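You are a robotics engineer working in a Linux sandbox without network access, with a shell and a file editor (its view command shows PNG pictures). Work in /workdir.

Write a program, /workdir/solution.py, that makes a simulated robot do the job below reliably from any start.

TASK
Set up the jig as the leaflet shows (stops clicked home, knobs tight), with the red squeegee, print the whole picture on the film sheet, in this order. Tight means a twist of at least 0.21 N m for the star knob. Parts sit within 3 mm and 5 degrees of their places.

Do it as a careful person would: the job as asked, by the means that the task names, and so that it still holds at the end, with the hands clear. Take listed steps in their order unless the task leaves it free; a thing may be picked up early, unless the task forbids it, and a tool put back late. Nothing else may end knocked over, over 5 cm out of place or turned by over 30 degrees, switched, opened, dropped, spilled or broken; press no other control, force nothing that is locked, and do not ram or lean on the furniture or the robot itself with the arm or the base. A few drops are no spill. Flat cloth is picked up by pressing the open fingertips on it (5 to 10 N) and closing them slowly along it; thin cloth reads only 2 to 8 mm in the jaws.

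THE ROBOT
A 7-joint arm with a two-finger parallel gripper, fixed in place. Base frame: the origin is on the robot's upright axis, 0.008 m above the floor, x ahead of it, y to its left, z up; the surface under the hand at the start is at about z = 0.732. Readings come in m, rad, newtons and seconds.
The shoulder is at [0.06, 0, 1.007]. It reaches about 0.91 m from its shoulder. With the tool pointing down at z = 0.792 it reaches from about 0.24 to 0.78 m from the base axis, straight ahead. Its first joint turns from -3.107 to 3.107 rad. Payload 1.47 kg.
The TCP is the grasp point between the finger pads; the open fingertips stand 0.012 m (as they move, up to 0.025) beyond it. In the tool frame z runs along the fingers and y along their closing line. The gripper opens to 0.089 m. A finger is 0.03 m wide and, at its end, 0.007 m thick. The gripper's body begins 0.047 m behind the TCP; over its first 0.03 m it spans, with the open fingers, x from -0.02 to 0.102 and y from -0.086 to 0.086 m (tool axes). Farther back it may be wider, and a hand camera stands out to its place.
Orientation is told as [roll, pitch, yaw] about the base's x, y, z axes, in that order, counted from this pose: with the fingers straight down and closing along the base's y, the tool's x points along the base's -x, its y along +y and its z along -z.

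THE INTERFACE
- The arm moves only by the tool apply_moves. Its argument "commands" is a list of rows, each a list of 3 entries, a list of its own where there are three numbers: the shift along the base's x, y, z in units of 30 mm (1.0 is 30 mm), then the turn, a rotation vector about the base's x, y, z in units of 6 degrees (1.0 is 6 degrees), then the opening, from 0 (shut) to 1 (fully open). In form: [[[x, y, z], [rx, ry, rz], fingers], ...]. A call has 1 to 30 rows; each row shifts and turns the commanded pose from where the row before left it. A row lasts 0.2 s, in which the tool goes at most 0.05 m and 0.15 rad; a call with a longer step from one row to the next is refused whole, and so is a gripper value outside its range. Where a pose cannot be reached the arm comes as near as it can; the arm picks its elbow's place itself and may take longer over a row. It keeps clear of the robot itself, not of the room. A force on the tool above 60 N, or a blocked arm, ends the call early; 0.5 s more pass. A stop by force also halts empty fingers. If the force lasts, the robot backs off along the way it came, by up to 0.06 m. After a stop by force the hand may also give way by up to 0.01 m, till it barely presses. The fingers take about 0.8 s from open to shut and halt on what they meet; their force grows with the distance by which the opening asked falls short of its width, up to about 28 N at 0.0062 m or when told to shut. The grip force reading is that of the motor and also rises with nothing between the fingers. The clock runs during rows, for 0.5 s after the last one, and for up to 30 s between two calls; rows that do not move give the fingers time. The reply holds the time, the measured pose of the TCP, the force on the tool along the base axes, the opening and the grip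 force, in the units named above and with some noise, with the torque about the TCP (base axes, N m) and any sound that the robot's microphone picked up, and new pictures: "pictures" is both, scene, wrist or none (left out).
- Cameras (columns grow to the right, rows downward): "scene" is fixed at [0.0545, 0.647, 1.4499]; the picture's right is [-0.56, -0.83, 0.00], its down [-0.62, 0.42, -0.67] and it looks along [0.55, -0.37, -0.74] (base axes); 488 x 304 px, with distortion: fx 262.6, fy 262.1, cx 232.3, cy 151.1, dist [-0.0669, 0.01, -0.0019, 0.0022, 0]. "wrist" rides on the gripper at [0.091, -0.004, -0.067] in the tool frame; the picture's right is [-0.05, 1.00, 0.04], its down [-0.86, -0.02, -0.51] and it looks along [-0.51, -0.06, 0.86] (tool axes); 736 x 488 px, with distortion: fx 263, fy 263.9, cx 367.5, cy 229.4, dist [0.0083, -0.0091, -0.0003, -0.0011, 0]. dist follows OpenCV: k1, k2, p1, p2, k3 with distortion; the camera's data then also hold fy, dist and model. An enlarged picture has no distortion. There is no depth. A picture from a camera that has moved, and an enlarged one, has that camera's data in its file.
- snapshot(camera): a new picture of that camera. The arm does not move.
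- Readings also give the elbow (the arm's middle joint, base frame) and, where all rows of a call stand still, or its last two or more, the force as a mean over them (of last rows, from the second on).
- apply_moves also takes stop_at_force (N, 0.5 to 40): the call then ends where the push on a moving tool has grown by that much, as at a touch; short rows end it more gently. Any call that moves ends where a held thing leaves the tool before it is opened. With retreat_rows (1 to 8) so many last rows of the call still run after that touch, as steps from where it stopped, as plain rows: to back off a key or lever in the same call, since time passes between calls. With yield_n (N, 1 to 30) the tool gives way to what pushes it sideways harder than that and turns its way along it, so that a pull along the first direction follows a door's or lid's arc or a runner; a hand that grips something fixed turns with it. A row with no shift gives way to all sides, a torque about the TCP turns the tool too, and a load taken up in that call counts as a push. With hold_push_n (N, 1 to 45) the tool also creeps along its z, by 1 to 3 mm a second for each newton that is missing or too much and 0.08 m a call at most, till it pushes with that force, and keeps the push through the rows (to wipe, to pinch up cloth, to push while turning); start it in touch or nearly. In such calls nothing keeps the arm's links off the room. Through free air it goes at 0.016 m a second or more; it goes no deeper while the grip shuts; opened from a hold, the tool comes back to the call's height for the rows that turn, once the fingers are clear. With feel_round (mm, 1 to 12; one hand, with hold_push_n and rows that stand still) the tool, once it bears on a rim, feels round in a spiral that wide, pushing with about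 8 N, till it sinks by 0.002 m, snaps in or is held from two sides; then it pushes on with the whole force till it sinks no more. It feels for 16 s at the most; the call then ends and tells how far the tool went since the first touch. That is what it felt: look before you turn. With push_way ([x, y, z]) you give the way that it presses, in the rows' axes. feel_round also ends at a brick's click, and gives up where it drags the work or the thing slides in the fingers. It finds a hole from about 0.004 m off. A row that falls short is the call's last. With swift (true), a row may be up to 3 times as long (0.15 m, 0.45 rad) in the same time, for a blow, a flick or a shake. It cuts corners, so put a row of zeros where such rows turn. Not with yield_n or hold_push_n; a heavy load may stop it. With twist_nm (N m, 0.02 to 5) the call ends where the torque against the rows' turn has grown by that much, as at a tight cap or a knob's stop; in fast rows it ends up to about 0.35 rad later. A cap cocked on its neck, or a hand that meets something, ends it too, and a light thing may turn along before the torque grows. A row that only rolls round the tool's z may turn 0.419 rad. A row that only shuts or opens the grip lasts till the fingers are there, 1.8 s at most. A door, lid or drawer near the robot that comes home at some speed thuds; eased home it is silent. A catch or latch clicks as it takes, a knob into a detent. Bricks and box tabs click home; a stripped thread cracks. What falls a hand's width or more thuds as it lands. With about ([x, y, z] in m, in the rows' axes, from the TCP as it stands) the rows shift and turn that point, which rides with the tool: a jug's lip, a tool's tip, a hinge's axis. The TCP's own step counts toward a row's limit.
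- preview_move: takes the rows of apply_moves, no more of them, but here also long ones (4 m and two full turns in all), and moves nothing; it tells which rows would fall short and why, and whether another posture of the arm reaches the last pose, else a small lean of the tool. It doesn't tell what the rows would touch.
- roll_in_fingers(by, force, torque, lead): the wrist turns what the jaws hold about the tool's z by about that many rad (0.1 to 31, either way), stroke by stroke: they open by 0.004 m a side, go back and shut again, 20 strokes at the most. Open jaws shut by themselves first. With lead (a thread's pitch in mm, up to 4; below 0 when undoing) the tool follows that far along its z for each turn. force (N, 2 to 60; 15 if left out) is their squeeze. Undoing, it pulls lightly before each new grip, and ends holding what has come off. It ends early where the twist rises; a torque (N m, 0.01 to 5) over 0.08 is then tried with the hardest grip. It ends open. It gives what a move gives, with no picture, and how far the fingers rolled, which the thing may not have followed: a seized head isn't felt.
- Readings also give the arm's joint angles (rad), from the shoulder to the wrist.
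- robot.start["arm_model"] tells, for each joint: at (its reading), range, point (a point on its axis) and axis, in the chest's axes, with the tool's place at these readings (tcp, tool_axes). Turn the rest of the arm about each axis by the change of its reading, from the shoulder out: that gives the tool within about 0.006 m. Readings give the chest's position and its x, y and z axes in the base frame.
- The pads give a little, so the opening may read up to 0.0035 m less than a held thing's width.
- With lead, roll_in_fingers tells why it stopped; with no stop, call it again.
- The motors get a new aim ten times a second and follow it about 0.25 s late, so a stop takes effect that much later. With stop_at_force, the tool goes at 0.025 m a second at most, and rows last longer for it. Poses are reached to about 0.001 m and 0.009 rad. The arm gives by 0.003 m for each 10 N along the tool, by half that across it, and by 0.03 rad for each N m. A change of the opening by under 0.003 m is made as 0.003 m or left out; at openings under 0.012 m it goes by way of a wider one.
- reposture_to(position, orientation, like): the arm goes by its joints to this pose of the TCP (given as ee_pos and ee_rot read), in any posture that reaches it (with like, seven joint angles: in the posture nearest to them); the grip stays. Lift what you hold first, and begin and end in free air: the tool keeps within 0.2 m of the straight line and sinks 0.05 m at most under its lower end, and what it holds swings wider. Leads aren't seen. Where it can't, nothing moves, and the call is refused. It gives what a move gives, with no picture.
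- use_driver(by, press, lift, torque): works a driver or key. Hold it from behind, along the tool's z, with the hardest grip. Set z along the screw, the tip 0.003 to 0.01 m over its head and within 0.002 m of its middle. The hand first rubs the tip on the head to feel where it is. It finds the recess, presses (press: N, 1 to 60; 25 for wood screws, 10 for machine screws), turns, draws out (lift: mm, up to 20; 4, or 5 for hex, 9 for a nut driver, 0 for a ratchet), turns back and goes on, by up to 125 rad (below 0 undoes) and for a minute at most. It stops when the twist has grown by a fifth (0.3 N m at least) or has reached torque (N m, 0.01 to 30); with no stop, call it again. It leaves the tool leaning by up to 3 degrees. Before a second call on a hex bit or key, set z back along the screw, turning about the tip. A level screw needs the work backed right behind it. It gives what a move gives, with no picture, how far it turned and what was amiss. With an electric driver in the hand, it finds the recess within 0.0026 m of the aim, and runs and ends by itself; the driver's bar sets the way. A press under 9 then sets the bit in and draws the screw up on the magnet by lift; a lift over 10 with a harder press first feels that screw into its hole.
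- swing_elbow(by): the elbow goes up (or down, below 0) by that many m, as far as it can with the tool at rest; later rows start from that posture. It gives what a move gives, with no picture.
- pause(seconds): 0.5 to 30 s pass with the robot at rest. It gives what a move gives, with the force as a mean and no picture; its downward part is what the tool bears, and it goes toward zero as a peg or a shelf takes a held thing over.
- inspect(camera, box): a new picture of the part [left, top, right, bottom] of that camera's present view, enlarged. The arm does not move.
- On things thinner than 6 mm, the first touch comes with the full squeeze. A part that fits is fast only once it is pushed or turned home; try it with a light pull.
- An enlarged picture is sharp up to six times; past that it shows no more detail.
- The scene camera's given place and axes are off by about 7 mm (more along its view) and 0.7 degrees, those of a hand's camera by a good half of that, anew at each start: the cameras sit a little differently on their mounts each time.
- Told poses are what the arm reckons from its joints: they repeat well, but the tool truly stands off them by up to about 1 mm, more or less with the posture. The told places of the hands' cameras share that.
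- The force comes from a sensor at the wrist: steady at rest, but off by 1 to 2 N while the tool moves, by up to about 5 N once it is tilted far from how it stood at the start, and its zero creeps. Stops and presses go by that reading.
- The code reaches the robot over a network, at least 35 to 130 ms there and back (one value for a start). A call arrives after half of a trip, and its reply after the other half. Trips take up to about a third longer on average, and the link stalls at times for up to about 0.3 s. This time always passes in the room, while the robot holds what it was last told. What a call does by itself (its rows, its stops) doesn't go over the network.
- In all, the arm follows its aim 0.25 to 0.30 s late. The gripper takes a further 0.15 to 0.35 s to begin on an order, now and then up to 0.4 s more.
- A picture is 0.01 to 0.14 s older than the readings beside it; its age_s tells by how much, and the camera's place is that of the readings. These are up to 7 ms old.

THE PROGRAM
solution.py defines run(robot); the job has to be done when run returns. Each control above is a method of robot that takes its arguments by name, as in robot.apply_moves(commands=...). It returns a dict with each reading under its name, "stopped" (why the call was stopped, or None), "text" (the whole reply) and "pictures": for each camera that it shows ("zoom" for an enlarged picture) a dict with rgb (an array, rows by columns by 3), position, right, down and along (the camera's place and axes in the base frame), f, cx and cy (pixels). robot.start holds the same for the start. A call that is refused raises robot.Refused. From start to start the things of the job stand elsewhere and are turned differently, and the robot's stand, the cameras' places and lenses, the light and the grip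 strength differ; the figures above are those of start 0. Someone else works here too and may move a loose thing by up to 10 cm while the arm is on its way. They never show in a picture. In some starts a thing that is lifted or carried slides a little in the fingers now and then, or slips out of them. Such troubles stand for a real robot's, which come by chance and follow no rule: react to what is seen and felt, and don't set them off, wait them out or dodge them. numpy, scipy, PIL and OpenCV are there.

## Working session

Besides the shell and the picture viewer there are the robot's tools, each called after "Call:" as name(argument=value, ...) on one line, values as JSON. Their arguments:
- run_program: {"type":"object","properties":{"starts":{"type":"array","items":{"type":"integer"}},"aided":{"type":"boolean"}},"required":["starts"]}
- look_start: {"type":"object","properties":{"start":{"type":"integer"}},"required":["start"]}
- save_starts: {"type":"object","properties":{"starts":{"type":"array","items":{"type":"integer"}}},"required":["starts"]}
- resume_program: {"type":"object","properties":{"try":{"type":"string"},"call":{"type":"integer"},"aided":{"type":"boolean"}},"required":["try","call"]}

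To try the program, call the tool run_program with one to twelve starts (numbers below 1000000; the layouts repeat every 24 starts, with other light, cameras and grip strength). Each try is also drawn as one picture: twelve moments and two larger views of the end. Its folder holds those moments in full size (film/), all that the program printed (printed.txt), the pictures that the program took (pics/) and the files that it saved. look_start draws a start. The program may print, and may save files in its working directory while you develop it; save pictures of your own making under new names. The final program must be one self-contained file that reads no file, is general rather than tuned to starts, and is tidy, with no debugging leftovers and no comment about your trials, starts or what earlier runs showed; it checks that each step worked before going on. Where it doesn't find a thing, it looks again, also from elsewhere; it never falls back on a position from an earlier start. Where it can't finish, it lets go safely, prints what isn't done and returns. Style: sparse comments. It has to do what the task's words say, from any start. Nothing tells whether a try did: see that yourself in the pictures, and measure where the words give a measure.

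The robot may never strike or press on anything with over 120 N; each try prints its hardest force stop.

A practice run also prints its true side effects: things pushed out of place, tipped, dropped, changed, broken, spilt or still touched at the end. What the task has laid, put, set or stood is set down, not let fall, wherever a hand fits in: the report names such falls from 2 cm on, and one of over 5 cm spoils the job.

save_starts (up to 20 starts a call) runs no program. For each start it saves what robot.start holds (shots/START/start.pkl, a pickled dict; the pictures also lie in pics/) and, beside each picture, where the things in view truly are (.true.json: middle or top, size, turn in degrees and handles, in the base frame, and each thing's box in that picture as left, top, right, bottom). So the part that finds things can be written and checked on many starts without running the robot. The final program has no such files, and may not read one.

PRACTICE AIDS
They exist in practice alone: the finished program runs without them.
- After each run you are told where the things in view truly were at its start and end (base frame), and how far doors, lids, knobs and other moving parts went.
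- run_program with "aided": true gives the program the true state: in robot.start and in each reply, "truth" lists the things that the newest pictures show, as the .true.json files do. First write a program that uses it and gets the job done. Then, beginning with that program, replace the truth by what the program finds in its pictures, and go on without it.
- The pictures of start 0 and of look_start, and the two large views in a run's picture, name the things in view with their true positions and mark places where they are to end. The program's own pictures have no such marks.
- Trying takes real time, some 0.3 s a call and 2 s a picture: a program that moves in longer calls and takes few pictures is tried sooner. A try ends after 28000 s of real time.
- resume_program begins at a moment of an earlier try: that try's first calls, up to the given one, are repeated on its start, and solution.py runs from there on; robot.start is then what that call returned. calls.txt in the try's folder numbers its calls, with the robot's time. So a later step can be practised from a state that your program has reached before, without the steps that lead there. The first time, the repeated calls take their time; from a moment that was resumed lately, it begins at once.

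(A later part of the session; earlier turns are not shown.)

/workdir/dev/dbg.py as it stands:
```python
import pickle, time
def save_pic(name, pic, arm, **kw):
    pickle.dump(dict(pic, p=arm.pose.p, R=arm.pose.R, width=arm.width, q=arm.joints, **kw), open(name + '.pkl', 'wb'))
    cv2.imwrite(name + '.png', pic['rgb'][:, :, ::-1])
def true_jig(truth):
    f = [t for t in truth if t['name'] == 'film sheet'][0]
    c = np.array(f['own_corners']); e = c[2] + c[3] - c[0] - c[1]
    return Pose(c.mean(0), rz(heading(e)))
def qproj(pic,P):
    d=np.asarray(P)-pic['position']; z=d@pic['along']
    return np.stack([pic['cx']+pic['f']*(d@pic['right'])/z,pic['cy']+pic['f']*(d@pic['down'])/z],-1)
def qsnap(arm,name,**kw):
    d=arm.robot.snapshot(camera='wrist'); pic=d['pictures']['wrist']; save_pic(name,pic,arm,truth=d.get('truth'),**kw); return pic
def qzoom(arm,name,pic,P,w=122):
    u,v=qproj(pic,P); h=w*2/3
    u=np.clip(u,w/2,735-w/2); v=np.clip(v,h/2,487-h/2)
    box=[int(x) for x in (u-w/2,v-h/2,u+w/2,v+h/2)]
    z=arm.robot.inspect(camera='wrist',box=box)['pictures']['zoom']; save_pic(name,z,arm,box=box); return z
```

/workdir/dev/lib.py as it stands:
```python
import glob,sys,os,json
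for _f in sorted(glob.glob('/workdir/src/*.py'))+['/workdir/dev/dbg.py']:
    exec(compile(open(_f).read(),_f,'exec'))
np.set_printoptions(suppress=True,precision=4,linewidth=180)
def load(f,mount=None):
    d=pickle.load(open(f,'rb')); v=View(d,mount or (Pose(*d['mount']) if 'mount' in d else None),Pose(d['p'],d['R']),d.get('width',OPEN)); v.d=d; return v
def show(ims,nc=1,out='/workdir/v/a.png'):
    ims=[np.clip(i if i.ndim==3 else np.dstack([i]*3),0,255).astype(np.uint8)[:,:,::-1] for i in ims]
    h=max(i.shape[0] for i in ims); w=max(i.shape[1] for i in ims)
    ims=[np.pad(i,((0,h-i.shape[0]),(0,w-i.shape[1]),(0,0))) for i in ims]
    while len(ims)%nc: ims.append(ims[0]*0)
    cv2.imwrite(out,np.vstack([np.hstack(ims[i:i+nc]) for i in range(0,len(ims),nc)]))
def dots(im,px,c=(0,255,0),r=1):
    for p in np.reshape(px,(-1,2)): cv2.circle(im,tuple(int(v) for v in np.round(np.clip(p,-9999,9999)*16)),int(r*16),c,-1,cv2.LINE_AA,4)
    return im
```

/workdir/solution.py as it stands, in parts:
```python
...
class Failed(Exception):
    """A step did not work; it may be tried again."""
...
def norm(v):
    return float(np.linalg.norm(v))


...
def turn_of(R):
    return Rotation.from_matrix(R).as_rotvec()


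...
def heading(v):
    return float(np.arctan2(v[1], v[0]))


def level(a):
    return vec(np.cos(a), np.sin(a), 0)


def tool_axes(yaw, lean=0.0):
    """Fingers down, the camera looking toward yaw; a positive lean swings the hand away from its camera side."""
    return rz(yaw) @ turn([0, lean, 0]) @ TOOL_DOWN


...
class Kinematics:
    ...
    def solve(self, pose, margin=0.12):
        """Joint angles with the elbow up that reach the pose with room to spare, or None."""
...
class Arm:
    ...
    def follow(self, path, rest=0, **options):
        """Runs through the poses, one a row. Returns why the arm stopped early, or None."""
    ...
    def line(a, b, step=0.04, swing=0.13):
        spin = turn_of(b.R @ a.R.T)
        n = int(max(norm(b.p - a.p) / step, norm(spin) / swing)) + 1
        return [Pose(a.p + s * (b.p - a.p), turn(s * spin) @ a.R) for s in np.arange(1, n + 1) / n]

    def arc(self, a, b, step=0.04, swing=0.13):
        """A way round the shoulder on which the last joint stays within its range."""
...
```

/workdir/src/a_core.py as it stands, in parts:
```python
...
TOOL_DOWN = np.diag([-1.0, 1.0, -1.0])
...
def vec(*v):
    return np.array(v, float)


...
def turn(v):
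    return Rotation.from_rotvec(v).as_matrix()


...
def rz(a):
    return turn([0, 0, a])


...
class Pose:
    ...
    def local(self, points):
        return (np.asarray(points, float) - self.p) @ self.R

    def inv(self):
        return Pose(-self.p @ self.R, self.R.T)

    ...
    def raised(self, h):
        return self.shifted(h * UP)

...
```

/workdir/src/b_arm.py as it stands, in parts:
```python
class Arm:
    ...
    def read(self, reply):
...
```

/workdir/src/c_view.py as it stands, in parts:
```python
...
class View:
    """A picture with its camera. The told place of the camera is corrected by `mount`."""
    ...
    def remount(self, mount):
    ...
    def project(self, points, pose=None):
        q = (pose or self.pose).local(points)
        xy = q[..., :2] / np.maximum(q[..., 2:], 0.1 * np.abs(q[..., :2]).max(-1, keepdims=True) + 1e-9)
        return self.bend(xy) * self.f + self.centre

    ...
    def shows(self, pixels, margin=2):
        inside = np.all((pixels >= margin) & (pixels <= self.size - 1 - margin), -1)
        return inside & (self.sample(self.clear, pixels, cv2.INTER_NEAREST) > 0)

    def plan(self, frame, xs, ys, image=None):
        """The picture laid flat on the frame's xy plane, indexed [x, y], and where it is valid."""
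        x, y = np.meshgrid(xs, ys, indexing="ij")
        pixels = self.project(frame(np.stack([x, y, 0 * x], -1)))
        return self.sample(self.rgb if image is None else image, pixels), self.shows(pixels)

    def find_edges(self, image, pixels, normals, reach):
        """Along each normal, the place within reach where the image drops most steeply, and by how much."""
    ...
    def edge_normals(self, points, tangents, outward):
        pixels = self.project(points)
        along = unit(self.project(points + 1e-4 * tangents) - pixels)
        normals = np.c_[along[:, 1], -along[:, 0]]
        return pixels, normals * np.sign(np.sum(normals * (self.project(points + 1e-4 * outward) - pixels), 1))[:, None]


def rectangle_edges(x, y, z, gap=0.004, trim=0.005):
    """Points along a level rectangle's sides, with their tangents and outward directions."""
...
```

```bash
cd /workdir; cat > /tmp/a.py <<'E'
exec(open('dev/lib.py').read())
(M,J)=[Pose(*x) for x in pickle.load(open('runs/007_start0/cal.pkl','rb'))]
J=J.raised(-0.001)
out=[]
def grid(v,c,z,h=0.02):
    xs=c[0]+np.arange(-h,h,h/150); ys=c[1]+np.arange(-h,h,h/150)
    im=v.plan(J.raised(z),xs,ys)[0]*2
    for k in range(0,300,75): im[k,::4]=(0,255,0); im[::4,k]=(0,255,0)
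    return im
for i,c in enumerate([(.16,.06),(.16,-.06),(0.01,.123),(.09,-.126),(-.08,.126)]):
    out.append(grid(load(f'runs/005_start0/j{i+1}.pkl',M),c,0))
out.append(grid(load(f'runs/005_start0/j3.pkl',M),(.01,.123),0.014))
out.append(grid(load(f'runs/005_start0/j4.pkl',M),(.09,-.126),0.05))
out.append(grid(load(f'runs/005_start0/j5.pkl',M),(-.08,.126),0.05))
out.append(grid(load(f'runs/005_start0/j1.pkl',M),(.14,.104),0.0025))
out.append(grid(load(f'runs/007_start0/c6.pkl',M),(-.14,.104),0.0025))
show(out,5)
E
python3 /tmp/a.py
```

```text
(no output)
```

View /workdir/v/a.png

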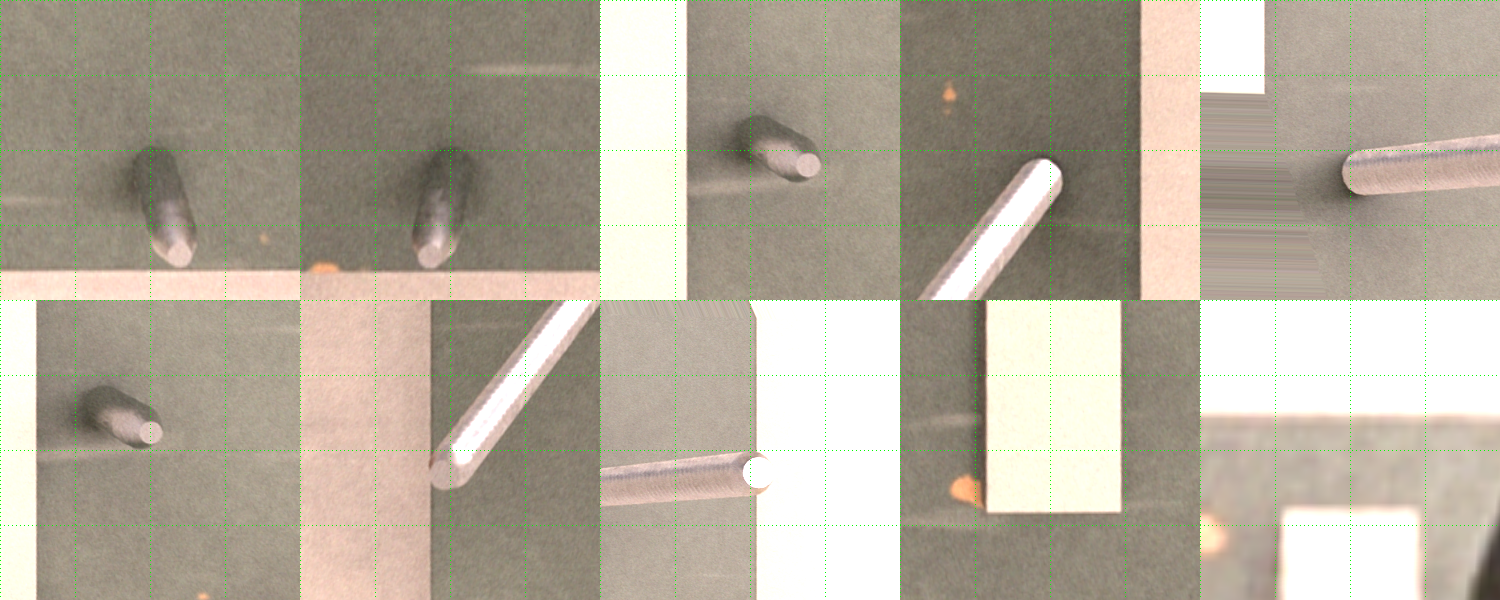

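```bash
cd /workdir; df -h . | tail -1; cat > src/d_jig.py <<'E'
# The jig's frame: origin on the plate midway between the strips, x toward the end with two pins.
PLATE = (-0.155, 0.168), (-0.160, 0.160)
PLATE_HEIGHT = 0.018
FILM = (-0.118, 0.102), (-0.085, 0.085)
STRIPS = [((-0.140, 0.140), (y - 0.009, y + 0.009)) for y in (-0.104, 0.104)]
STRIP_HEIGHT = 0.003
PINS = [vec(0.153, 0.060, 0), vec(0.153, -0.060, 0), vec(0, 0.123, 0)]
PIN_HEIGHT = 0.014
STUDS = [vec(x, y, 0) for y in (0.127, -0.127) for x in (0.085, -0.085)]
STUD_HEIGHT = 0.050


def within(x, y, box, grow=0.0):
    (x0, x1), (y0, y1) = box
    return (x > x0 - grow) & (x < x1 + grow) & (y > y0 - grow) & (y < y1 + grow)


def best_match(plan, xs, ys, paint, radius, yaws):
    """Where the pattern paint(x, y) suits the plan best, as (score, x, y, yaw)."""
    cell = xs[1] - xs[0]
    n = int(radius / cell)
    x, y = np.meshgrid(*[np.arange(-n, n + 1) * cell] * 2, indexing="ij")
    best = (-np.inf,)
    for yaw in yaws:
        c, s = np.cos(yaw), np.sin(yaw)
        pattern = paint(c * x + s * y, c * y - s * x).astype(np.float32)
        score = cv2.filter2D(plan.astype(np.float32), -1, pattern, borderType=cv2.BORDER_CONSTANT)
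        i, j = np.unravel_index(score.argmax(), score.shape)
        best = max(best, (score[i, j] / np.sum(pattern ** 2), xs[i], ys[j], yaw))
    return best


def spot_jig(view, z):
    """A first guess of the jig's pose from the bright sheet and strips on the dark plate, and its score."""
    def detail(image, valid):
        weight = valid.astype(np.float32)
        mean = cv2.GaussianBlur(image * weight, (0, 0), 5) / (cv2.GaussianBlur(weight, (0, 0), 5) + 1e-6)
        return np.clip(cv2.GaussianBlur((image - mean) * weight, (0, 0), 1), -0.3, 0.3)

    def paint(x, y):
        shade = 1.2 * within(x, y, FILM) + 0.7 * (sum(within(x, y, s) for s in STRIPS) - 1 * within(x, y, PLATE))
        return detail(shade.astype(np.float32), x < 9) * within(x, y, PLATE, 0.015)

    xs, ys = np.arange(-0.2, 0.9, 0.005), np.arange(-0.8, 0.8, 0.005)
    plan, valid = view.plan(Pose([0, 0, z]), xs, ys, np.log(view.rgb.mean(2) + 5))
    score, x, y, yaw = best_match(detail(plan, valid), xs, ys, paint, 0.26, np.radians(np.arange(0, 360, 3)))
    return score, Pose([x, y, z], rz(yaw))


def jig_edges(eye):
    """Edges from bright to dark that show from the eye's place in the jig's frame."""
    rim = rectangle_edges(*PLATE, 0, 0.006)
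    rim = rim[np.sum((eye - rim[:, 0]) * rim[:, 2], 1) < -0.01] * vec(1, 1, -1)[:, None]
    strips = [rectangle_edges(*s, STRIP_HEIGHT, 0.003, 0.004) for s in STRIPS]
    film = rectangle_edges(*FILM, 0.0013)
    edges = np.concatenate([film, rim] + strips)
    return edges, np.arange(len(edges)) < len(film)


def fit_jig(views, jig, mount, reaches=(14, 5, 2, 2), free_mount=True):
    """Fits the jig's pose, and the camera's place on the hand, to the edges. Also gives the share that fits."""
    def unpack(x):
        return Pose(jig.p + x[:3], turn(x[3:6]) @ jig.R), mount * Pose(x[6:9], turn(x[9:12]))

    def misses(x):
        place, correction = unpack(x)
        sheet = Pose([x[12], x[13], 0], rz(x[14]))
        out = []
        for view, points, on_film, found, normals in seen:
            points = np.where(on_film[:, None], sheet(points), points)
            pixels = view.project(place(points), view.told * correction)
            out.append(np.sum((pixels - found) * normals, 1) + np.where(on_film, x[15], x[16]))
        return np.concatenate(out + [0.3 * x / spread])

    spread = np.r_[[1] * 3, 0.0005, 0.0005, 1, [0.004 if free_mount else 1e-6] * 6, [0.001] * 3, 0.3, 0.3]
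    x = np.zeros(len(spread))
    for reach in reaches:
        place, correction = unpack(x)
        seen, sought = [], 0
        for view in views:
            view.remount(correction)
            edges, on_film = jig_edges(place.local(view.pose.p))
            pixels, normals = view.edge_normals(place(edges[:, 0]), edges[:, 1] @ place.R.T, edges[:, 2] @ place.R.T)
            found, strength = view.find_edges(view.rgb.mean(2), pixels, normals, reach)
            good = strength > 5
            sought += view.shows(pixels).sum()
            seen.append((view, edges[good, 0], on_film[good], found[good], normals[good]))
        x = robust_fit(misses, x, 0.1 * reach + 0.1, len(x))
    place, correction = unpack(x)
    for view in views:
        view.remount(correction)
    return place, correction, np.sum(np.abs(misses(x)[:-len(x)]) < 1.0) / max(sought, 200)
E
cat >> src/c_view.py <<'E'


def robust_fit(misses, x, scale, priors=0):
    """Least squares that heeds outliers little; the last few residuals are priors and keep their weight."""
    for widen in (6, 2, 1):
        weight = 1 / np.hypot(1, misses(x) / (scale * widen))
        weight[len(weight) - priors:] = 1
        x = least_squares(lambda v: misses(v) * weight, x, x_scale="jac", max_nfev=4).x
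    return x
E
cat > /tmp/a.py <<'E'
exec(open('dev/lib.py').read())
for s in list(range(26))+[48,49,1010,5003]:
    d=pickle.load(open(f'shots/{s}/start.pkl','rb'))
    tr=sum([json.load(open(f'shots/{s}/pics/000_{cam}.true.json'))['things'] for cam in('scene','wrist')],[])
    J=true_jig(tr)*Pose([0.008,0,0]); o=f'{s}'
    for cam in('scene','wrist'):
        t0=time.time()
        v=View(d['pictures'][cam],None,Pose(d['ee_pos'],TOOL_DOWN) if cam=='wrist' else None)
        sc,j=spot_jig(v,0.758); e=J.inv()*j
        o+=f' | {sc:.2f} {(e.p*1000).round()} {np.degrees(e.yaw):.0f}'
        if cam=='wrist':
            j,m,q=fit_jig([v],j,Pose(),(8,4,2)); e=J.inv()*j; o+=f' -> {q:.2f} {(e.p*1000).round()} {np.degrees(e.yaw):.1f} {time.time()-t0:.1f}s'
    print(o)
E
python3 /tmp/a.py
```

```text
/dev/vda        252G  1.6G   80G   2% /
0 | 0.71 [16.  7.  8.] 2 | 0.59 [ -6. -17.   8.] -1 -> 0.98 [ 1. -6. -4.] -0.1 0.5s
1 | 0.44 [-14. -30. -10.] 1 | 0.40 [ -2.  19. -10.] 1 -> 0.98 [-6. -0. -1.] -0.1 0.5s
2 | 0.49 [-5. 20.  1.] -1 | 0.55 [ -8. -10.   1.] -1 -> 0.97 [  4.  -3. -12.] -0.7 0.5s
3 | 0.40 [2. 2. 4.] -177 | 0.37 [-1. -1.  4.] -0 -> 0.91 [-1. -0.  1.] 0.3 0.5s
4 | 0.61 [  7. -18.   6.] -2 | 0.72 [-12.   5.   6.] 1 -> 0.99 [-8.  1. -1.] -0.5 0.5s
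5 | 0.55 [ 3. -2.  8.] 0 | 0.59 [-11.  -1.   8.] 0 -> 0.97 [-6. -0. -6.] 0.1 0.5s
6 | 0.72 [  5. -11.   1.] -0 | 0.57 [ 5. -1.  1.] -0 -> 0.99 [ 6.  0. -5.] -0.2 0.5s
7 | 0.77 [15. 16.  8.] -1 | 0.71 [-17.  -8.   8.] -1 -> 0.99 [-2. -1. -6.] -0.1 0.5s
8 | 0.65 [-0.  2. -9.] -0 | 0.23 [ -13. -249.   -9.] 174 -> 0.21 [ -33. -241.  -20.] 174.0 0.5s
9 | 0.57 [ -5. -24. -10.] 2 | 0.56 [  2.   1. -10.] -1 -> 0.98 [ 0. -4. -3.] 0.0 0.5s
10 | 0.52 [-12. -13.   0.] 0 | 0.18 [   9. -266.    0.] -12 -> 0.11 [  10. -276.    1.] -11.3 0.5s
11 | 0.56 [ 2. -8.  3.] -1 | 0.58 [2. 6. 3.] -1 -> 0.97 [ 0.  3. -1.] 0.5 0.5s
12 | 0.47 [ 3. -3. -6.] -1 | 0.44 [-2.  3. -6.] -1 -> 0.97 [-3. -1. -4.] -0.0 0.5s
13 | 0.61 [-3. -3.  6.] 1 | 0.64 [-13.  -9.   6.] -2 -> 0.99 [-7. -4. -3.] -0.2 0.5s
14 | 0.51 [ 0. -2. -8.] -0 | 0.22 [  5. -22.  -8.] -0 -> 0.36 [  7.  -8. -12.] 0.0 0.5s
15 | 0.50 [-5.  7.  4.] 0 | 0.67 [-6. -3.  4.] 0 -> 0.99 [-4. -5. -4.] -0.4 0.5s
16 | 0.56 [ 2. -6. -1.] 0 | 0.49 [ 2. -1. -1.] 0 -> 0.98 [ 2. -2. -6.] 0.4 0.5s
17 | 0.50 [20. -4. -2.] 180 | 0.64 [-1. -3. -2.] -0 -> 0.98 [-5.  1. -6.] -0.1 0.5s
18 | 0.68 [4. 4. 9.] 2 | 0.65 [-3.  5.  9.] 2 -> 0.98 [  5.  -6. -10.] 0.2 0.5s
19 | 0.66 [-6. -0.  2.] -1 | 0.70 [-6. -0.  2.] -1 -> 0.98 [-3. -2. -1.] 0.4 0.5s
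20 | 0.56 [  5. -17.  -4.] 0 | 0.37 [-9.  9. -4.] -180 -> 0.77 [-4. -2.  1.] -180.0 0.5s
21 | 0.57 [10. 10.  0.] 2 | 0.27 [-118. -468.    0.] -178 -> 0.07 [-122. -475.   19.] -177.9 0.5s
22 | 0.40 [ 0. 22.  4.] -0 | 0.30 [-18.  -3.   4.] -0 -> 0.96 [-8.  2. -4.] 0.2 0.5s
23 | 0.68 [2. 6. 8.] 0 | 0.62 [-8.  1.  8.] 0 -> 0.99 [-2.  3. -7.] 0.7 0.5s
24 | 0.50 [ 7. 22.  8.] 2 | 0.68 [-5. -2.  8.] -1 -> 0.99 [-6. -3. -2.] -0.2 0.5s
25 | 0.59 [  2. -11. -10.] 1 | 0.51 [ -2.   4. -10.] 1 -> 0.95 [-0. -4. -6.] -0.1 0.5s
48 | 0.52 [ -1. -22.   8.] -1 | 0.30 [ -3. -37.   8.] -1 -> 0.37 [  7. -13.  -8.] -0.9 0.5s
49 | 0.39 [  8.  14. -10.] -179 | 0.51 [  3.   4. -10.] 1 -> 0.98 [ 4. -2. -5.] 0.2 0.5s
1010 | 0.62 [ 0. 10.  1.] -1 | 0.79 [1. 5. 1.] -1 -> 0.99 [ 3.  2. -4.] 0.0 0.5s
5003 | 0.53 [5. 3. 3.] -1 | 0.60 [ -2. -11.   3.] -1 -> 0.97 [ 1. -9.  3.] 0.0 0.5s
```

```bash
cd /workdir; cat > src/k_eye.py <<'E'
class Eye:
    def __init__(self, arm):
        self.arm = arm
        self.mount = Pose()
        self.lens = View(arm.robot.start["pictures"]["wrist"], None, arm.pose)
        self.bracket = arm.pose.inv() * self.lens.told

    def camera(self, tool):
        return tool * self.bracket * self.mount

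    def tool_for(self, place, axes):
        """The tool's pose that puts the camera at this place."""
        return Pose(place - axes @ (self.bracket * self.mount).p, axes)

    def look(self):
        picture = self.arm.robot.snapshot(camera="wrist")["pictures"]["wrist"]
        return View(picture, self.mount, self.arm.pose, self.arm.width)

    def zoom(self, point, radius):
        pixels = self.lens.project(point + radius * np.r_[np.eye(3), -np.eye(3)], self.camera(self.arm.pose))
        size = self.lens.size
        half = size / 2 * np.clip((np.ptp(pixels, axis=0) / size).max(), 1 / 6, 0.95)
        middle = np.clip(pixels.mean(0), half, size - half)
        box = [int(v) for v in np.r_[middle - half, middle + half]]
        picture = self.arm.robot.inspect(camera="wrist", box=box)["pictures"]["zoom"]
        return View(picture, self.mount, self.arm.pose, self.arm.width)
E
cat > dev/dbg.py <<'E'


import pickle, time
def true_jig(truth):
    f = [t for t in truth if t['name'] == 'film sheet'][0]
    c = np.array(f['own_corners']); e = c[2] + c[3] - c[0] - c[1]
    return Pose(c.mean(0), rz(heading(e))) * Pose([0.008, 0, 0])
E
cat > dev/tap.py <<'E'


import sys, traceback
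np.set_printoptions(suppress=True, precision=4, linewidth=200)
_log = open('log.txt', 'w')
G = {'n': 0, 'truth': None, 'job': None}
def log(*a):
    print(*a, file=_log, flush=True)
_print = print
def print(*a, **k):
    _print(*a, **k)
    if 'file' not in k: _print('>>', *a, file=_log, flush=True)
class Tap:
    def __init__(s, r):
        s.r = r; s.start = r.start; s.Refused = r.Refused; G['truth'] = r.start.get('truth')
    def __getattr__(s, name):
        def call(**kw):
            G['n'] += 1
            who = '/'.join(f.name for f in traceback.extract_stack()[:-1] if f.filename == __file__ and f.name not in ('run', '_run', 'follow', '<lambda>'))
            try: d = getattr(s.r, name)(**kw)
            except s.Refused as e:
                log(G['n'], who, name, 'REFUSED', e); raise
            if 'truth' in d: G['truth'] = d['truth']
            job = G['job']
            if 'ee_pos' in d:
                J = getattr(job, 'jig', None) or Pose()
                known = ('time_s', 'ee_', 'force:', 'ft_', 'grip_', 'grasp_', 'joint', 'elbow', 'chest')
                extra = [l for l in d['text'].splitlines() if not l.startswith(known)]
                o = {k: (len(v) if k == 'commands' else np.round(v, 3).tolist()) for k, v in kw.items()}
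                log(G['n'], f"{d['time_s']:.0f}s", who, '' if name == 'apply_moves' else name, ' '.join(f'{k[:7]}={v}' for k, v in o.items()), 'p', (J.local(d['ee_pos']) * 1000).round(1), 'r', d['ee_rot'],
                    'F', (np.array(d['force']) @ J.R).round(1), 'T', (np.array(d['ft_torque']) @ J.R).round(2), f"w{d['grip_width']*1000:.1f} g{d['grasp_force']}", 'q', np.round(d['joint angles'], 1), *extra)
            for cam, pic in (d.get('pictures') or {}).items():
                a = job.arm; m = job.eye.mount; J = getattr(job, 'jig', None) or Pose()
                nm = f"i{G['n']:04d}"
                pickle.dump(dict(pic, rgb=cv2.imencode('.jpg', pic['rgb'], [cv2.IMWRITE_JPEG_QUALITY, 98, cv2.IMWRITE_JPEG_SAMPLING_FACTOR, cv2.IMWRITE_JPEG_SAMPLING_FACTOR_444])[1], p=a.pose.p, R=a.pose.R, width=a.width, q=a.joints, mount=(m.p, m.R), jig=(J.p, J.R), truth=d.get('truth'), who=who, cam=kw.get('camera'), kind=cam), open(nm + '.pkl', 'wb'))
                log(G['n'], who, 'PIC', nm)
            return d
        return call
E
python3 - <<'E'
s=open('/workdir/dev/lib.py').read()
s=s.replace("d=pickle.load(open(f,'rb')); v=","d=pickle.load(open(f,'rb'))\n    if d['rgb'].ndim<3: d['rgb']=cv2.imdecode(d['rgb'],1)\n    if d.get('cam')=='scene':\n        v=View(d); v.d=d; return v\n    v=").replace("v.d=d; return v\ndef show","v.d=d; v.J=Pose(*d['jig']) if 'jig' in d else None; v.name=f; return v\ndef show")
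open('/workdir/dev/lib.py','w').write(s)
E
cat > src/m_job.py <<'E'
TRAVEL = 0.17


class Work:
    """Moving about the table and looking at it."""

    def __init__(self, robot):
        self.robot = robot
        self.arm = Arm(robot)
        self.kin = self.arm.kin
        self.eye = Eye(self.arm)
        self.jig = None
        self.table = 0.74

    def travel(self, goal, height=TRAVEL, step=0.04, swing=0.13):
        arm = self.arm
        top = self.table + height
        a, b = (pose.raised(max(0.0, top - pose.p[2])) for pose in (arm.aim, goal))
        path = arm.line(arm.aim, a, step) + arm.arc(a, b, step, swing) + arm.line(b, goal, step)
        stopped = arm.follow(path, 1)
        if stopped or norm(arm.pose.p - goal.p) > 0.005:
            raise Failed(f"the arm did not arrive ({stopped})")

    def look_down(self, place):
        bearing = self.kin.bearing(place)
        for lean, roll in itertools.product((0.45, 0.2, 0.0, 0.7), (0, 1.2, -1.2, 2.4, -2.4)):
            tool = self.eye.tool_for(place, tool_axes(bearing + np.pi + roll, lean))
            if self.kin.solve(tool, 0.2) is not None:
                self.travel(tool)
                return self.eye.look()
        raise Failed("no pose to look from")

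    def find_jig(self):
        z = self.table + PLATE_HEIGHT
        hints = [spot_jig(view, z) for view in (View(self.robot.start["pictures"]["scene"]), self.eye.lens)]
        spots = [pose.p for _, pose in sorted(hints, key=lambda hint: -hint[0])]
        spots += [self.kin.shoulder + 0.45 * level(bearing) for bearing in (0.3, -0.4, 1.0, -1.1)]
        for spot in spots:
            view = self.look_down(vec(spot[0], spot[1], z + 0.36))
            guess = spot_jig(view, z)[1]
            fits = [fit_jig([view], guess * flip, Pose(), (8, 4, 2)) for flip in (Pose(), Pose([-0.016, 0, 0], rz(np.pi)))]
            jig, mount, share = max(fits, key=lambda fit: fit[2])
            if share > 0.85 and self.calibrate(view, jig):
                return
        raise Failed("the jig is not to be seen")

    def calibrate(self, first, jig):
        """Pictures from all round fix both the jig's pose and the camera's true place on the hand."""
        views = [first]
        yaw = self.kin.bearing(jig.p) + np.pi
        for roll, x, y, h, lean in ((-1.4, 0.02, 0.05, 0.16, 0), (-2.5, 0.06, -0.03, 0.16, 0), (-0.1, 0.03, 0, 0.18, -0.2),
                                    (2.5, 0.05, 0.03, 0.16, 0), (1.4, 0.02, -0.05, 0.16, 0)):
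            tool = Pose(jig([x, y, h]), tool_axes(yaw + roll, lean))
            if self.kin.solve(tool) is not None:
                self.travel(tool)
                views.append(self.eye.look())
        jig, mount, share = fit_jig(views, jig, Pose(), (10, 4, 2, 2))
        log('jig', share, jig.p, jig.yaw, turn_of(jig.R), mount.p, turn_of(mount.R))
        if share < 0.85:
            return False
        self.jig, self.eye.mount = Pose(jig.p, rz(jig.yaw)), mount
        self.table = jig.p[2] - PLATE_HEIGHT
        return True
E
cat > dev/build.sh <<'E'
#!/bin/bash
# build.sh [extra file]: debug build
cd /workdir
(for f in src/*.py; do cat $f; echo; echo; done; cat dev/dbg.py dev/tap.py $@) > solution.py
python3 -m py_compile solution.py
E
chmod +x dev/build.sh; cat > dev/x_collect.py <<'E'
def run(robot):
    w=G['job']=Work(Tap(robot))
    w.find_jig(); J=w.jig
    for x,y in ((-0.06,-0.22),(-0.04,-0.45),(0.22,-0.40),(0.25,-0.14),(0.05,0.37)):
        try: w.look_down(J([x,y,0.31]))
        except Failed as e: print(e)
    w.travel(Pose(J([0.06,0.05,0.30]),tool_axes(J.yaw-0.3,-0.55)))
    w.eye.zoom(J([0.38,-0.03,0.12]),0.17)
    w.eye.look()
    for p in (STUDS[0],STUDS[3]):
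        w.travel(Pose(J(p+[0,0,0.1]),tool_axes(J.yaw+np.sign(p[1])*np.pi/2)),0.12); w.eye.look()
E
bash dev/build.sh dev/x_collect.py
```

```text
(no output)
```

Call:
run_program(starts=[1,2,4,5,6,7,8,10], aided=true)

```text
start 1: the program ran to its end; ended at 70 s after 31 calls; force stops 0; side effects: none; picture: runs/008_start1/film.png
truly, at the start (base frame, m): teal printing screen middle [0.556, 0.544, 0.762], turned -3.0 degrees; brass spacer middle [0.552, -0.195, 0.763], turned -121.0 degrees; brass spacer middle [0.482, -0.368, 0.763], turned -81.0 degrees; brass spacer middle [0.685, -0.064, 0.763], turned 177.0 degrees; brass spacer middle [0.52, -0.097, 0.763], turned 80.0 degrees; clamp bar middle [0.782, -0.122, 0.754], turned -176.0 degrees; clamp bar middle [0.681, -0.347, 0.754], turned 75.0 degrees; register stop middle [0.447, -0.116, 0.758], turned -34.0 degrees; register stop middle [0.63, -0.118, 0.758], turned 166.0 degrees; register stop middle [0.589, -0.128, 0.758], turned 38.0 degrees; star knob middle [0.626, -0.406, 0.763], turned 105.0 degrees; star knob middle [0.454, -0.181, 0.763], turned -128.0 degrees; star knob middle [0.614, -0.192, 0.763], turned 169.0 degrees; star knob middle [0.679, -0.154, 0.763], turned -23.0 degrees; red squeegee middle [0.734, -0.168, 0.807], turned -88.0 degrees; film sheet middle [0.569, 0.126, 0.768], its own corners [[0.456, 0.206, 0.768], [0.463, 0.036, 0.768], [0.683, 0.045, 0.768], [0.676, 0.215, 0.768]], 100% lying open
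truly, at the end (base frame, m): teal printing screen middle [0.556, 0.544, 0.762], turned -3.0 degrees; brass spacer middle [0.552, -0.195, 0.763], turned -121.0 degrees; brass spacer middle [0.482, -0.368, 0.763], turned -81.0 degrees; brass spacer middle [0.685, -0.064, 0.763], turned 177.0 degrees; brass spacer middle [0.52, -0.097, 0.763], turned 80.0 degrees; clamp bar middle [0.782, -0.122, 0.754], turned -176.0 degrees; clamp bar middle [0.681, -0.347, 0.754], turned 75.0 degrees; register stop middle [0.447, -0.116, 0.758], turned -34.0 degrees; register stop middle [0.63, -0.118, 0.758], turned 166.0 degrees; register stop middle [0.589, -0.128, 0.758], turned 38.0 degrees; star knob middle [0.626, -0.406, 0.763], turned 105.0 degrees; star knob middle [0.454, -0.181, 0.763], turned -128.0 degrees; star knob middle [0.614, -0.192, 0.763], turned 169.0 degrees; star knob middle [0.679, -0.154, 0.763], turned -23.0 degrees; red squeegee middle [0.734, -0.168, 0.807], turned -88.0 degrees; film sheet middle [0.569, 0.126, 0.768], its own corners [[0.456, 0.206, 0.768], [0.463, 0.036, 0.768], [0.683, 0.045, 0.768], [0.676, 0.215, 0.768]], 100% lying open

start 2: the program ran to its end; ended at 70 s after 30 calls; force stops 0; side effects: none; picture: runs/008_start2/film.png
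truly, at the start (base frame, m): teal printing screen middle [0.537, 0.339, 0.751], turned 39.0 degrees; brass spacer middle [0.492, -0.337, 0.752], turned -46.0 degrees; brass spacer middle [0.381, -0.273, 0.752], turned 173.0 degrees; brass spacer middle [0.656, -0.199, 0.752], turned -76.0 degrees; brass spacer middle [0.727, -0.367, 0.752], turned -156.0 degrees; clamp bar middle [0.383, -0.445, 0.743], turned -102.0 degrees; clamp bar middle [0.33, -0.59, 0.743], turned -149.0 degrees; register stop middle [0.452, -0.288, 0.746], turned 80.0 degrees; register stop middle [0.63, -0.278, 0.746], turned -53.0 degrees; register stop middle [0.343, -0.356, 0.746], turned -103.0 degrees; star knob middle [0.314, -0.302, 0.751], turned 97.0 degrees; star knob middle [0.506, -0.283, 0.751], turned 164.0 degrees; star knob middle [0.293, -0.237, 0.751], turned -121.0 degrees; star knob middle [0.683, -0.422, 0.751], turned -139.0 degrees; red squeegee middle [0.562, -0.377, 0.795], turned -95.0 degrees; film sheet middle [0.436, -0.065, 0.757], its own corners [[0.333, 0.029, 0.756], [0.319, -0.14, 0.757], [0.538, -0.159, 0.756], [0.553, 0.01, 0.757]], 100% lying open
truly, at the end (base frame, m): teal printing screen middle [0.537, 0.339, 0.751], turned 39.0 degrees; brass spacer middle [0.492, -0.337, 0.752], turned -46.0 degrees; brass spacer middle [0.381, -0.273, 0.752], turned 173.0 degrees; brass spacer middle [0.656, -0.199, 0.752], turned -76.0 degrees; brass spacer middle [0.727, -0.367, 0.752], turned -156.0 degrees; clamp bar middle [0.383, -0.445, 0.743], turned -102.0 degrees; clamp bar middle [0.33, -0.59, 0.743], turned -149.0 degrees; register stop middle [0.452, -0.288, 0.746], turned 80.0 degrees; register stop middle [0.63, -0.278, 0.746], turned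 -53.0 degrees; register stop middle [0.343, -0.356, 0.746], turned -103.0 degrees; star knob middle [0.314, -0.302, 0.751], turned 97.0 degrees; star knob middle [0.506, -0.283, 0.751], turned 164.0 degrees; star knob middle [0.293, -0.237, 0.751], turned -121.0 degrees; star knob middle [0.683, -0.422, 0.751], turned -139.0 degrees; red squeegee middle [0.562, -0.377, 0.795], turned -95.0 degrees; film sheet middle [0.436, -0.065, 0.757], its own corners [[0.333, 0.029, 0.756], [0.319, -0.14, 0.757], [0.538, -0.159, 0.756], [0.553, 0.01, 0.757]], 100% lying open

start 4: the program ran to its end; ended at 69 s after 30 calls; force stops 0; side effects: none; picture: runs/008_start4/film.png
truly, at the start (base frame, m): teal printing screen middle [0.072, 0.71, 0.746], turned -69.0 degrees; brass spacer middle [0.403, 0.147, 0.747], turned 42.0 degrees; brass spacer middle [0.592, 0.461, 0.747], turned -28.0 degrees; brass spacer middle [0.717, 0.233, 0.747], turned 23.0 degrees; brass spacer middle [0.702, 0.382, 0.747], turned -81.0 degrees; clamp bar middle [0.548, 0.184, 0.738], turned -63.0 degrees; clamp bar middle [0.728, 0.146, 0.738], turned -52.0 degrees; register stop middle [0.536, 0.257, 0.741], turned -28.0 degrees; register stop middle [0.605, 0.096, 0.741], turned 102.0 degrees; register stop middle [0.427, 0.308, 0.741], turned 66.0 degrees; star knob middle [0.672, 0.423, 0.746], turned -54.0 degrees; star knob middle [0.652, 0.16, 0.746], turned 128.0 degrees; star knob middle [0.524, 0.38, 0.746], turned -56.0 degrees; star knob middle [0.501, 0.318, 0.746], turned -162.0 degrees; red squeegee middle [0.639, 0.358, 0.79], turned -40.0 degrees; film sheet middle [0.311, 0.435, 0.752], its own corners [[0.175, 0.406, 0.751], [0.305, 0.296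, 0.752], [0.447, 0.464, 0.751], [0.317, 0.574, 0.752]], 100% lying open
truly, at the end (base frame, m): teal printing screen middle [0.072, 0.71, 0.746], turned -69.0 degrees; brass spacer middle [0.403, 0.147, 0.747], turned 42.0 degrees; brass spacer middle [0.592, 0.461, 0.747], turned -28.0 degrees; brass spacer middle [0.717, 0.233, 0.747], turned 23.0 degrees; brass spacer middle [0.702, 0.382, 0.747], turned -81.0 degrees; clamp bar middle [0.548, 0.184, 0.738], turned -63.0 degrees; clamp bar middle [0.728, 0.146, 0.738], turned -52.0 degrees; register stop middle [0.536, 0.257, 0.741], turned -28.0 degrees; register stop middle [0.605, 0.096, 0.741], turned 102.0 degrees; register stop middle [0.427, 0.308, 0.741], turned 66.0 degrees; star knob middle [0.672, 0.423, 0.746], turned -54.0 degrees; star knob middle [0.652, 0.16, 0.746], turned 128.0 degrees; star knob middle [0.524, 0.38, 0.746], turned -56.0 degrees; star knob middle [0.501, 0.318, 0.746], turned -162.0 degrees; red squeegee middle [0.639, 0.358, 0.79], turned -40.0 degrees; film sheet middle [0.311, 0.435, 0.752], its own corners [[0.175, 0.406, 0.751], [0.305, 0.296, 0.752], [0.447, 0.464, 0.751], [0.317, 0.574, 0.752]], 100% lying open

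start 5: the program ran to its end; ended at 68 s after 30 calls; force stops 0; side effects: none; picture: runs/008_start5/film.png
truly, at the start (base frame, m): teal printing screen middle [0.013, 0.747, 0.744], turned -132.0 degrees; brass spacer middle [0.467, 0.151, 0.745], turned -30.0 degrees; brass spacer middle [0.608, 0.007, 0.745], turned -100.0 degrees; brass spacer middle [0.546, 0.431, 0.745], turned 141.0 degrees; brass spacer middle [0.401, 0.213, 0.745], turned -116.0 degrees; clamp bar middle [0.565, 0.182, 0.736], turned -45.0 degrees; clamp bar middle [0.659, 0.163, 0.736], turned -51.0 degrees; register stop middle [0.44, 0.299, 0.74], turned 124.0 degrees; register stop middle [0.355, 0.209, 0.74], turned 160.0 degrees; register stop middle [0.662, 0.397, 0.74], turned 58.0 degrees; star knob middle [0.355, 0.168, 0.745], turned -136.0 degrees; star knob middle [0.469, 0.264, 0.745], turned -88.0 degrees; star knob middle [0.407, 0.273, 0.745], turned 37.0 degrees; star knob middle [0.523, 0.316, 0.745], turned -132.0 degrees; red squeegee middle [0.63, 0.351, 0.789], turned -39.0 degrees; film sheet middle [0.301, 0.423, 0.75], its own corners [[0.166, 0.392, 0.75], [0.297, 0.284, 0.75], [0.437, 0.454, 0.75], [0.305, 0.562, 0.75]], 100% lying open
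truly, at the end (base frame, m): teal printing screen middle [0.013, 0.747, 0.744], turned -132.0 degrees; brass spacer middle [0.467, 0.151, 0.745], turned -30.0 degrees; brass spacer middle [0.608, 0.007, 0.745], turned -100.0 degrees; brass spacer middle [0.546, 0.431, 0.745], turned 141.0 degrees; brass spacer middle [0.401, 0.213, 0.745], turned -116.0 degrees; clamp bar middle [0.565, 0.182, 0.736], turned -45.0 degrees; clamp bar middle [0.659, 0.163, 0.736], turned -51.0 degrees; register stop middle [0.44, 0.299, 0.74], turned 124.0 degrees; register stop middle [0.355, 0.209, 0.74], turned 160.0 degrees; register stop middle [0.662, 0.397, 0.74], turned 58.0 degrees; star knob middle [0.355, 0.168, 0.745], turned -136.0 degrees; star knob middle [0.469, 0.264, 0.745], turned -88.0 degrees; star knob middle [0.407, 0.273, 0.745], turned 37.0 degrees; star knob middle [0.523, 0.316, 0.745], turned -132.0 degrees; red squeegee middle [0.63, 0.351, 0.789], turned -39.0 degrees; film sheet middle [0.301, 0.423, 0.75], its own corners [[0.166, 0.392, 0.75], [0.297, 0.284, 0.75], [0.437, 0.454, 0.75], [0.305, 0.562, 0.75]], 100% lying open

start 6: the program crashed; ended at 5 s after 2 calls; force stops 0; side effects: none; picture: runs/008_start6/film.png
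truly, at the start (base frame, m): teal printing screen middle [0.474, 0.391, 0.751], turned 92.0 degrees; brass spacer middle [0.6, -0.122, 0.752], turned -104.0 degrees; brass spacer middle [0.229, 0.086, 0.752], turned 111.0 degrees; brass spacer middle [0.629, -0.373, 0.752], turned -102.0 degrees; brass spacer middle [0.383, -0.2, 0.752], turned -53.0 degrees; clamp bar middle [0.321, -0.361, 0.743], turned 88.0 degrees; clamp bar middle [0.415, -0.542, 0.743], turned -84.0 degrees; register stop middle [0.411, -0.293, 0.747], turned -44.0 degrees; register stop middle [0.612, -0.083, 0.747], turned 12.0 degrees; register stop middle [0.447, -0.292, 0.747], turned -67.0 degrees; star knob middle [0.627, 0.003, 0.752], turned -125.0 degrees; star knob middle [0.317, -0.214, 0.752], turned 21.0 degrees; star knob middle [0.365, -0.152, 0.752], turned -156.0 degrees; star knob middle [0.467, -0.163, 0.752], turned 166.0 degrees; red squeegee middle [0.53, -0.271, 0.796], turned -93.0 degrees; film sheet middle [0.392, 0.037, 0.757], its own corners [[0.287, 0.127, 0.757], [0.278, -0.043, 0.757], [0.498, -0.054, 0.757], [0.506, 0.116, 0.757]], 100% lying open
truly, at the end (base frame, m): teal printing screen middle [0.474, 0.391, 0.751], turned 92.0 degrees; brass spacer middle [0.6, -0.122, 0.752], turned -104.0 degrees; brass spacer middle [0.229, 0.086, 0.752], turned 111.0 degrees; brass spacer middle [0.383, -0.2, 0.752], turned -53.0 degrees; clamp bar middle [0.415, -0.542, 0.743], turned -84.0 degrees; register stop middle [0.612, -0.083, 0.747], turned 12.0 degrees; star knob middle [0.627, 0.003, 0.752], turned -125.0 degrees; star knob middle [0.317, -0.214, 0.752], turned 21.0 degrees; star knob middle [0.365, -0.152, 0.752], turned -156.0 degrees; star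 knob middle [0.467, -0.163, 0.752], turned 166.0 degrees; red squeegee middle [0.53, -0.271, 0.796], turned -93.0 degrees; film sheet middle [0.392, 0.037, 0.757], its own corners [[0.287, 0.127, 0.757], [0.278, -0.043, 0.757], [0.498, -0.054, 0.757], [0.506, 0.116, 0.757]], 100% lying open; leaflet middle [0.783, -0.041, 0.873], turned -101.0 degrees
Traceback (most recent call last):
  File "solution.py", line 572, in run
    w.find_jig(); J=w.jig
    ~~~~~~~~~~^^
  File "solution.py", line 498, in find_jig
    view = self.look_down(vec(spot[0], spot[1], z + 0.36))
  File "solution.py", line 488, in look_down
    self.travel(tool)
    ~~~~~~~~~~~^^^^^^
  File "solution.py", line 481, in travel
    raise Failed(f"the arm did not arrive ({stopped})")
<run_path>.Failed: the arm did not arrive (None)

start 7: the program ran to its end; ended at 68 s after 30 calls; force stops 0; side effects: none; picture: runs/008_start7/film.png
truly, at the start (base frame, m): teal printing screen middle [0.198, 0.696, 0.745], turned 118.0 degrees; brass spacer middle [0.646, 0.14, 0.746], turned -58.0 degrees; brass spacer middle [0.685, 0.385, 0.746], turned 111.0 degrees; brass spacer middle [0.532, 0.076, 0.746], turned 137.0 degrees; brass spacer middle [0.537, 0.275, 0.746], turned -93.0 degrees; clamp bar middle [0.663, 0.049, 0.737], turned -35.0 degrees; clamp bar middle [0.79, 0.061, 0.737], turned -45.0 degrees; register stop middle [0.444, 0.092, 0.74], turned -156.0 degrees; register stop middle [0.582, 0.09, 0.74], turned -81.0 degrees; register stop middle [0.207, 0.311, 0.74], turned 143.0 degrees; star knob middle [0.574, 0.308, 0.745], turned 96.0 degrees; star knob middle [0.56, 0.172, 0.745], turned 79.0 degrees; star knob middle [0.814, 0.27, 0.745], turned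 111.0 degrees; star knob middle [0.464, 0.186, 0.745], turned 106.0 degrees; red squeegee middle [0.692, 0.273, 0.789], turned -44.0 degrees; film sheet middle [0.37, 0.372, 0.75], its own corners [[0.233, 0.352, 0.75], [0.355, 0.234, 0.75], [0.508, 0.392, 0.75], [0.386, 0.51, 0.75]], 100% lying open
truly, at the end (base frame, m): teal printing screen middle [0.198, 0.696, 0.745], turned 118.0 degrees; brass spacer middle [0.646, 0.14, 0.746], turned -58.0 degrees; brass spacer middle [0.685, 0.385, 0.746], turned 111.0 degrees; brass spacer middle [0.532, 0.076, 0.746], turned 137.0 degrees; brass spacer middle [0.537, 0.275, 0.746], turned -93.0 degrees; clamp bar middle [0.663, 0.049, 0.737], turned -35.0 degrees; clamp bar middle [0.79, 0.061, 0.737], turned -45.0 degrees; register stop middle [0.444, 0.092, 0.74], turned -156.0 degrees; register stop middle [0.582, 0.09, 0.74], turned -81.0 degrees; register stop middle [0.207, 0.311, 0.74], turned 143.0 degrees; star knob middle [0.574, 0.308, 0.745], turned 96.0 degrees; star knob middle [0.56, 0.172, 0.745], turned 79.0 degrees; star knob middle [0.814, 0.27, 0.745], turned 111.0 degrees; star knob middle [0.464, 0.186, 0.745], turned 106.0 degrees; red squeegee middle [0.692, 0.273, 0.789], turned -44.0 degrees; film sheet middle [0.37, 0.372, 0.75], its own corners [[0.233, 0.352, 0.75], [0.355, 0.234, 0.75], [0.508, 0.392, 0.75], [0.386, 0.51, 0.75]], 100% lying open

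start 8: the program ran to its end; ended at 73 s after 31 calls; force stops 0; side effects: none; picture: runs/008_start8/film.png
truly, at the start (base frame, m): teal printing screen middle [0.157, 0.604, 0.762], turned -10.0 degrees; brass spacer middle [0.503, 0.119, 0.763], turned 90.0 degrees; brass spacer middle [0.492, 0.174, 0.763], turned 7.0 degrees; brass spacer middle [0.588, 0.163, 0.763], turned -83.0 degrees; brass spacer middle [0.623, 0.226, 0.763], turned -149.0 degrees; clamp bar middle [0.647, 0.063, 0.754], turned -51.0 degrees; clamp bar middle [0.725, 0.008, 0.754], turned -68.0 degrees; register stop middle [0.663, 0.233, 0.757], turned -154.0 degrees; register stop middle [0.803, -0.035, 0.757], turned 97.0 degrees; register stop middle [0.53, 0.203, 0.757], turned -69.0 degrees; star knob middle [0.604, 0.422, 0.762], turned -73.0 degrees; star knob middle [0.594, 0.471, 0.762], turned -173.0 degrees; star knob middle [0.732, 0.312, 0.762], turned 147.0 degrees; star knob middle [0.404, 0.105, 0.762], turned 53.0 degrees; red squeegee middle [0.712, 0.241, 0.806], turned -45.0 degrees; film sheet middle [0.391, 0.343, 0.767], its own corners [[0.253, 0.324, 0.767], [0.374, 0.205, 0.767], [0.529, 0.362, 0.767], [0.407, 0.481, 0.767]], 100% lying open
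truly, at the end (base frame, m): teal printing screen middle [0.157, 0.604, 0.762], turned -10.0 degrees; brass spacer middle [0.503, 0.119, 0.763], turned 90.0 degrees; brass spacer middle [0.492, 0.174, 0.763], turned 7.0 degrees; brass spacer middle [0.588, 0.163, 0.763], turned -83.0 degrees; brass spacer middle [0.623, 0.226, 0.763], turned -149.0 degrees; clamp bar middle [0.647, 0.063, 0.754], turned -51.0 degrees; clamp bar middle [0.725, 0.008, 0.754], turned -68.0 degrees; register stop middle [0.663, 0.233, 0.757], turned -154.0 degrees; register stop middle [0.803, -0.035, 0.757], turned 97.0 degrees; register stop middle [0.53, 0.203, 0.757], turned -69.0 degrees; star knob middle [0.604, 0.422, 0.762], turned -73.0 degrees; star knob middle [0.594, 0.471, 0.762], turned -173.0 degrees; star knob middle [0.732, 0.312, 0.762], turned 147.0 degrees; star knob middle [0.404, 0.105, 0.762], turned 53.0 degrees; red squeegee middle [0.712, 0.241, 0.806], turned -45.0 degrees; film sheet middle [0.391, 0.343, 0.767], its own corners [[0.253, 0.324, 0.767], [0.374, 0.205, 0.767], [0.529, 0.362, 0.767], [0.407, 0.481, 0.767]], 100% lying open

start 10: the program ran to its end; ended at 68 s after 30 calls; force stops 0; side effects: none; picture: runs/008_start10/film.png
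truly, at the start (base frame, m): teal printing screen middle [0.176, 0.786, 0.752], turned -94.0 degrees; brass spacer middle [0.56, -0.04, 0.753], turned 33.0 degrees; brass spacer middle [0.402, 0.156, 0.753], turned 39.0 degrees; brass spacer middle [0.763, 0.23, 0.753], turned -173.0 degrees; brass spacer middle [0.683, 0.308, 0.753], turned 11.0 degrees; clamp bar middle [0.518, 0.102, 0.744], turned -62.0 degrees; clamp bar middle [0.668, -0.018, 0.744], turned 162.0 degrees; register stop middle [0.509, 0.271, 0.748], turned -32.0 degrees; register stop middle [0.645, 0.19, 0.748], turned -31.0 degrees; star knob middle [0.484, -0.011, 0.753], turned -75.0 degrees; star knob middle [0.47, 0.168, 0.753], turned 25.0 degrees; star knob middle [0.455, 0.241, 0.753], turned 2.0 degrees; star knob middle [0.572, 0.448, 0.753], turned 173.0 degrees; red squeegee middle [0.636, 0.273, 0.797], turned -51.0 degrees; film sheet middle [0.33, 0.412, 0.758], its own corners [[0.191, 0.41, 0.758], [0.297, 0.277, 0.758], [0.469, 0.415, 0.758], [0.363, 0.547, 0.758]], 100% lying open
truly, at the end (base frame, m): teal printing screen middle [0.176, 0.786, 0.752], turned -94.0 degrees; brass spacer middle [0.56, -0.04, 0.753], turned 33.0 degrees; brass spacer middle [0.402, 0.156, 0.753], turned 39.0 degrees; brass spacer middle [0.763, 0.23, 0.753], turned -173.0 degrees; brass spacer middle [0.683, 0.308, 0.753], turned 11.0 degrees; clamp bar middle [0.518, 0.102, 0.744], turned -62.0 degrees; clamp bar middle [0.668, -0.018, 0.744], turned 162.0 degrees; register stop middle [0.509, 0.271, 0.748], turned -32.0 degrees; star knob middle [0.484, -0.011, 0.753], turned -75.0 degrees; star knob middle [0.47, 0.168, 0.753], turned 25.0 degrees; star knob middle [0.455, 0.241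, 0.753], turned 2.0 degrees; star knob middle [0.572, 0.448, 0.753], turned 173.0 degrees; red squeegee middle [0.636, 0.273, 0.797], turned -51.0 degrees; film sheet middle [0.33, 0.412, 0.758], its own corners [[0.191, 0.41, 0.758], [0.297, 0.277, 0.758], [0.469, 0.415, 0.758], [0.363, 0.547, 0.758]], 100% lying open; leaflet middle [0.654, 0.601, 0.878], turned -58.0 degrees
```

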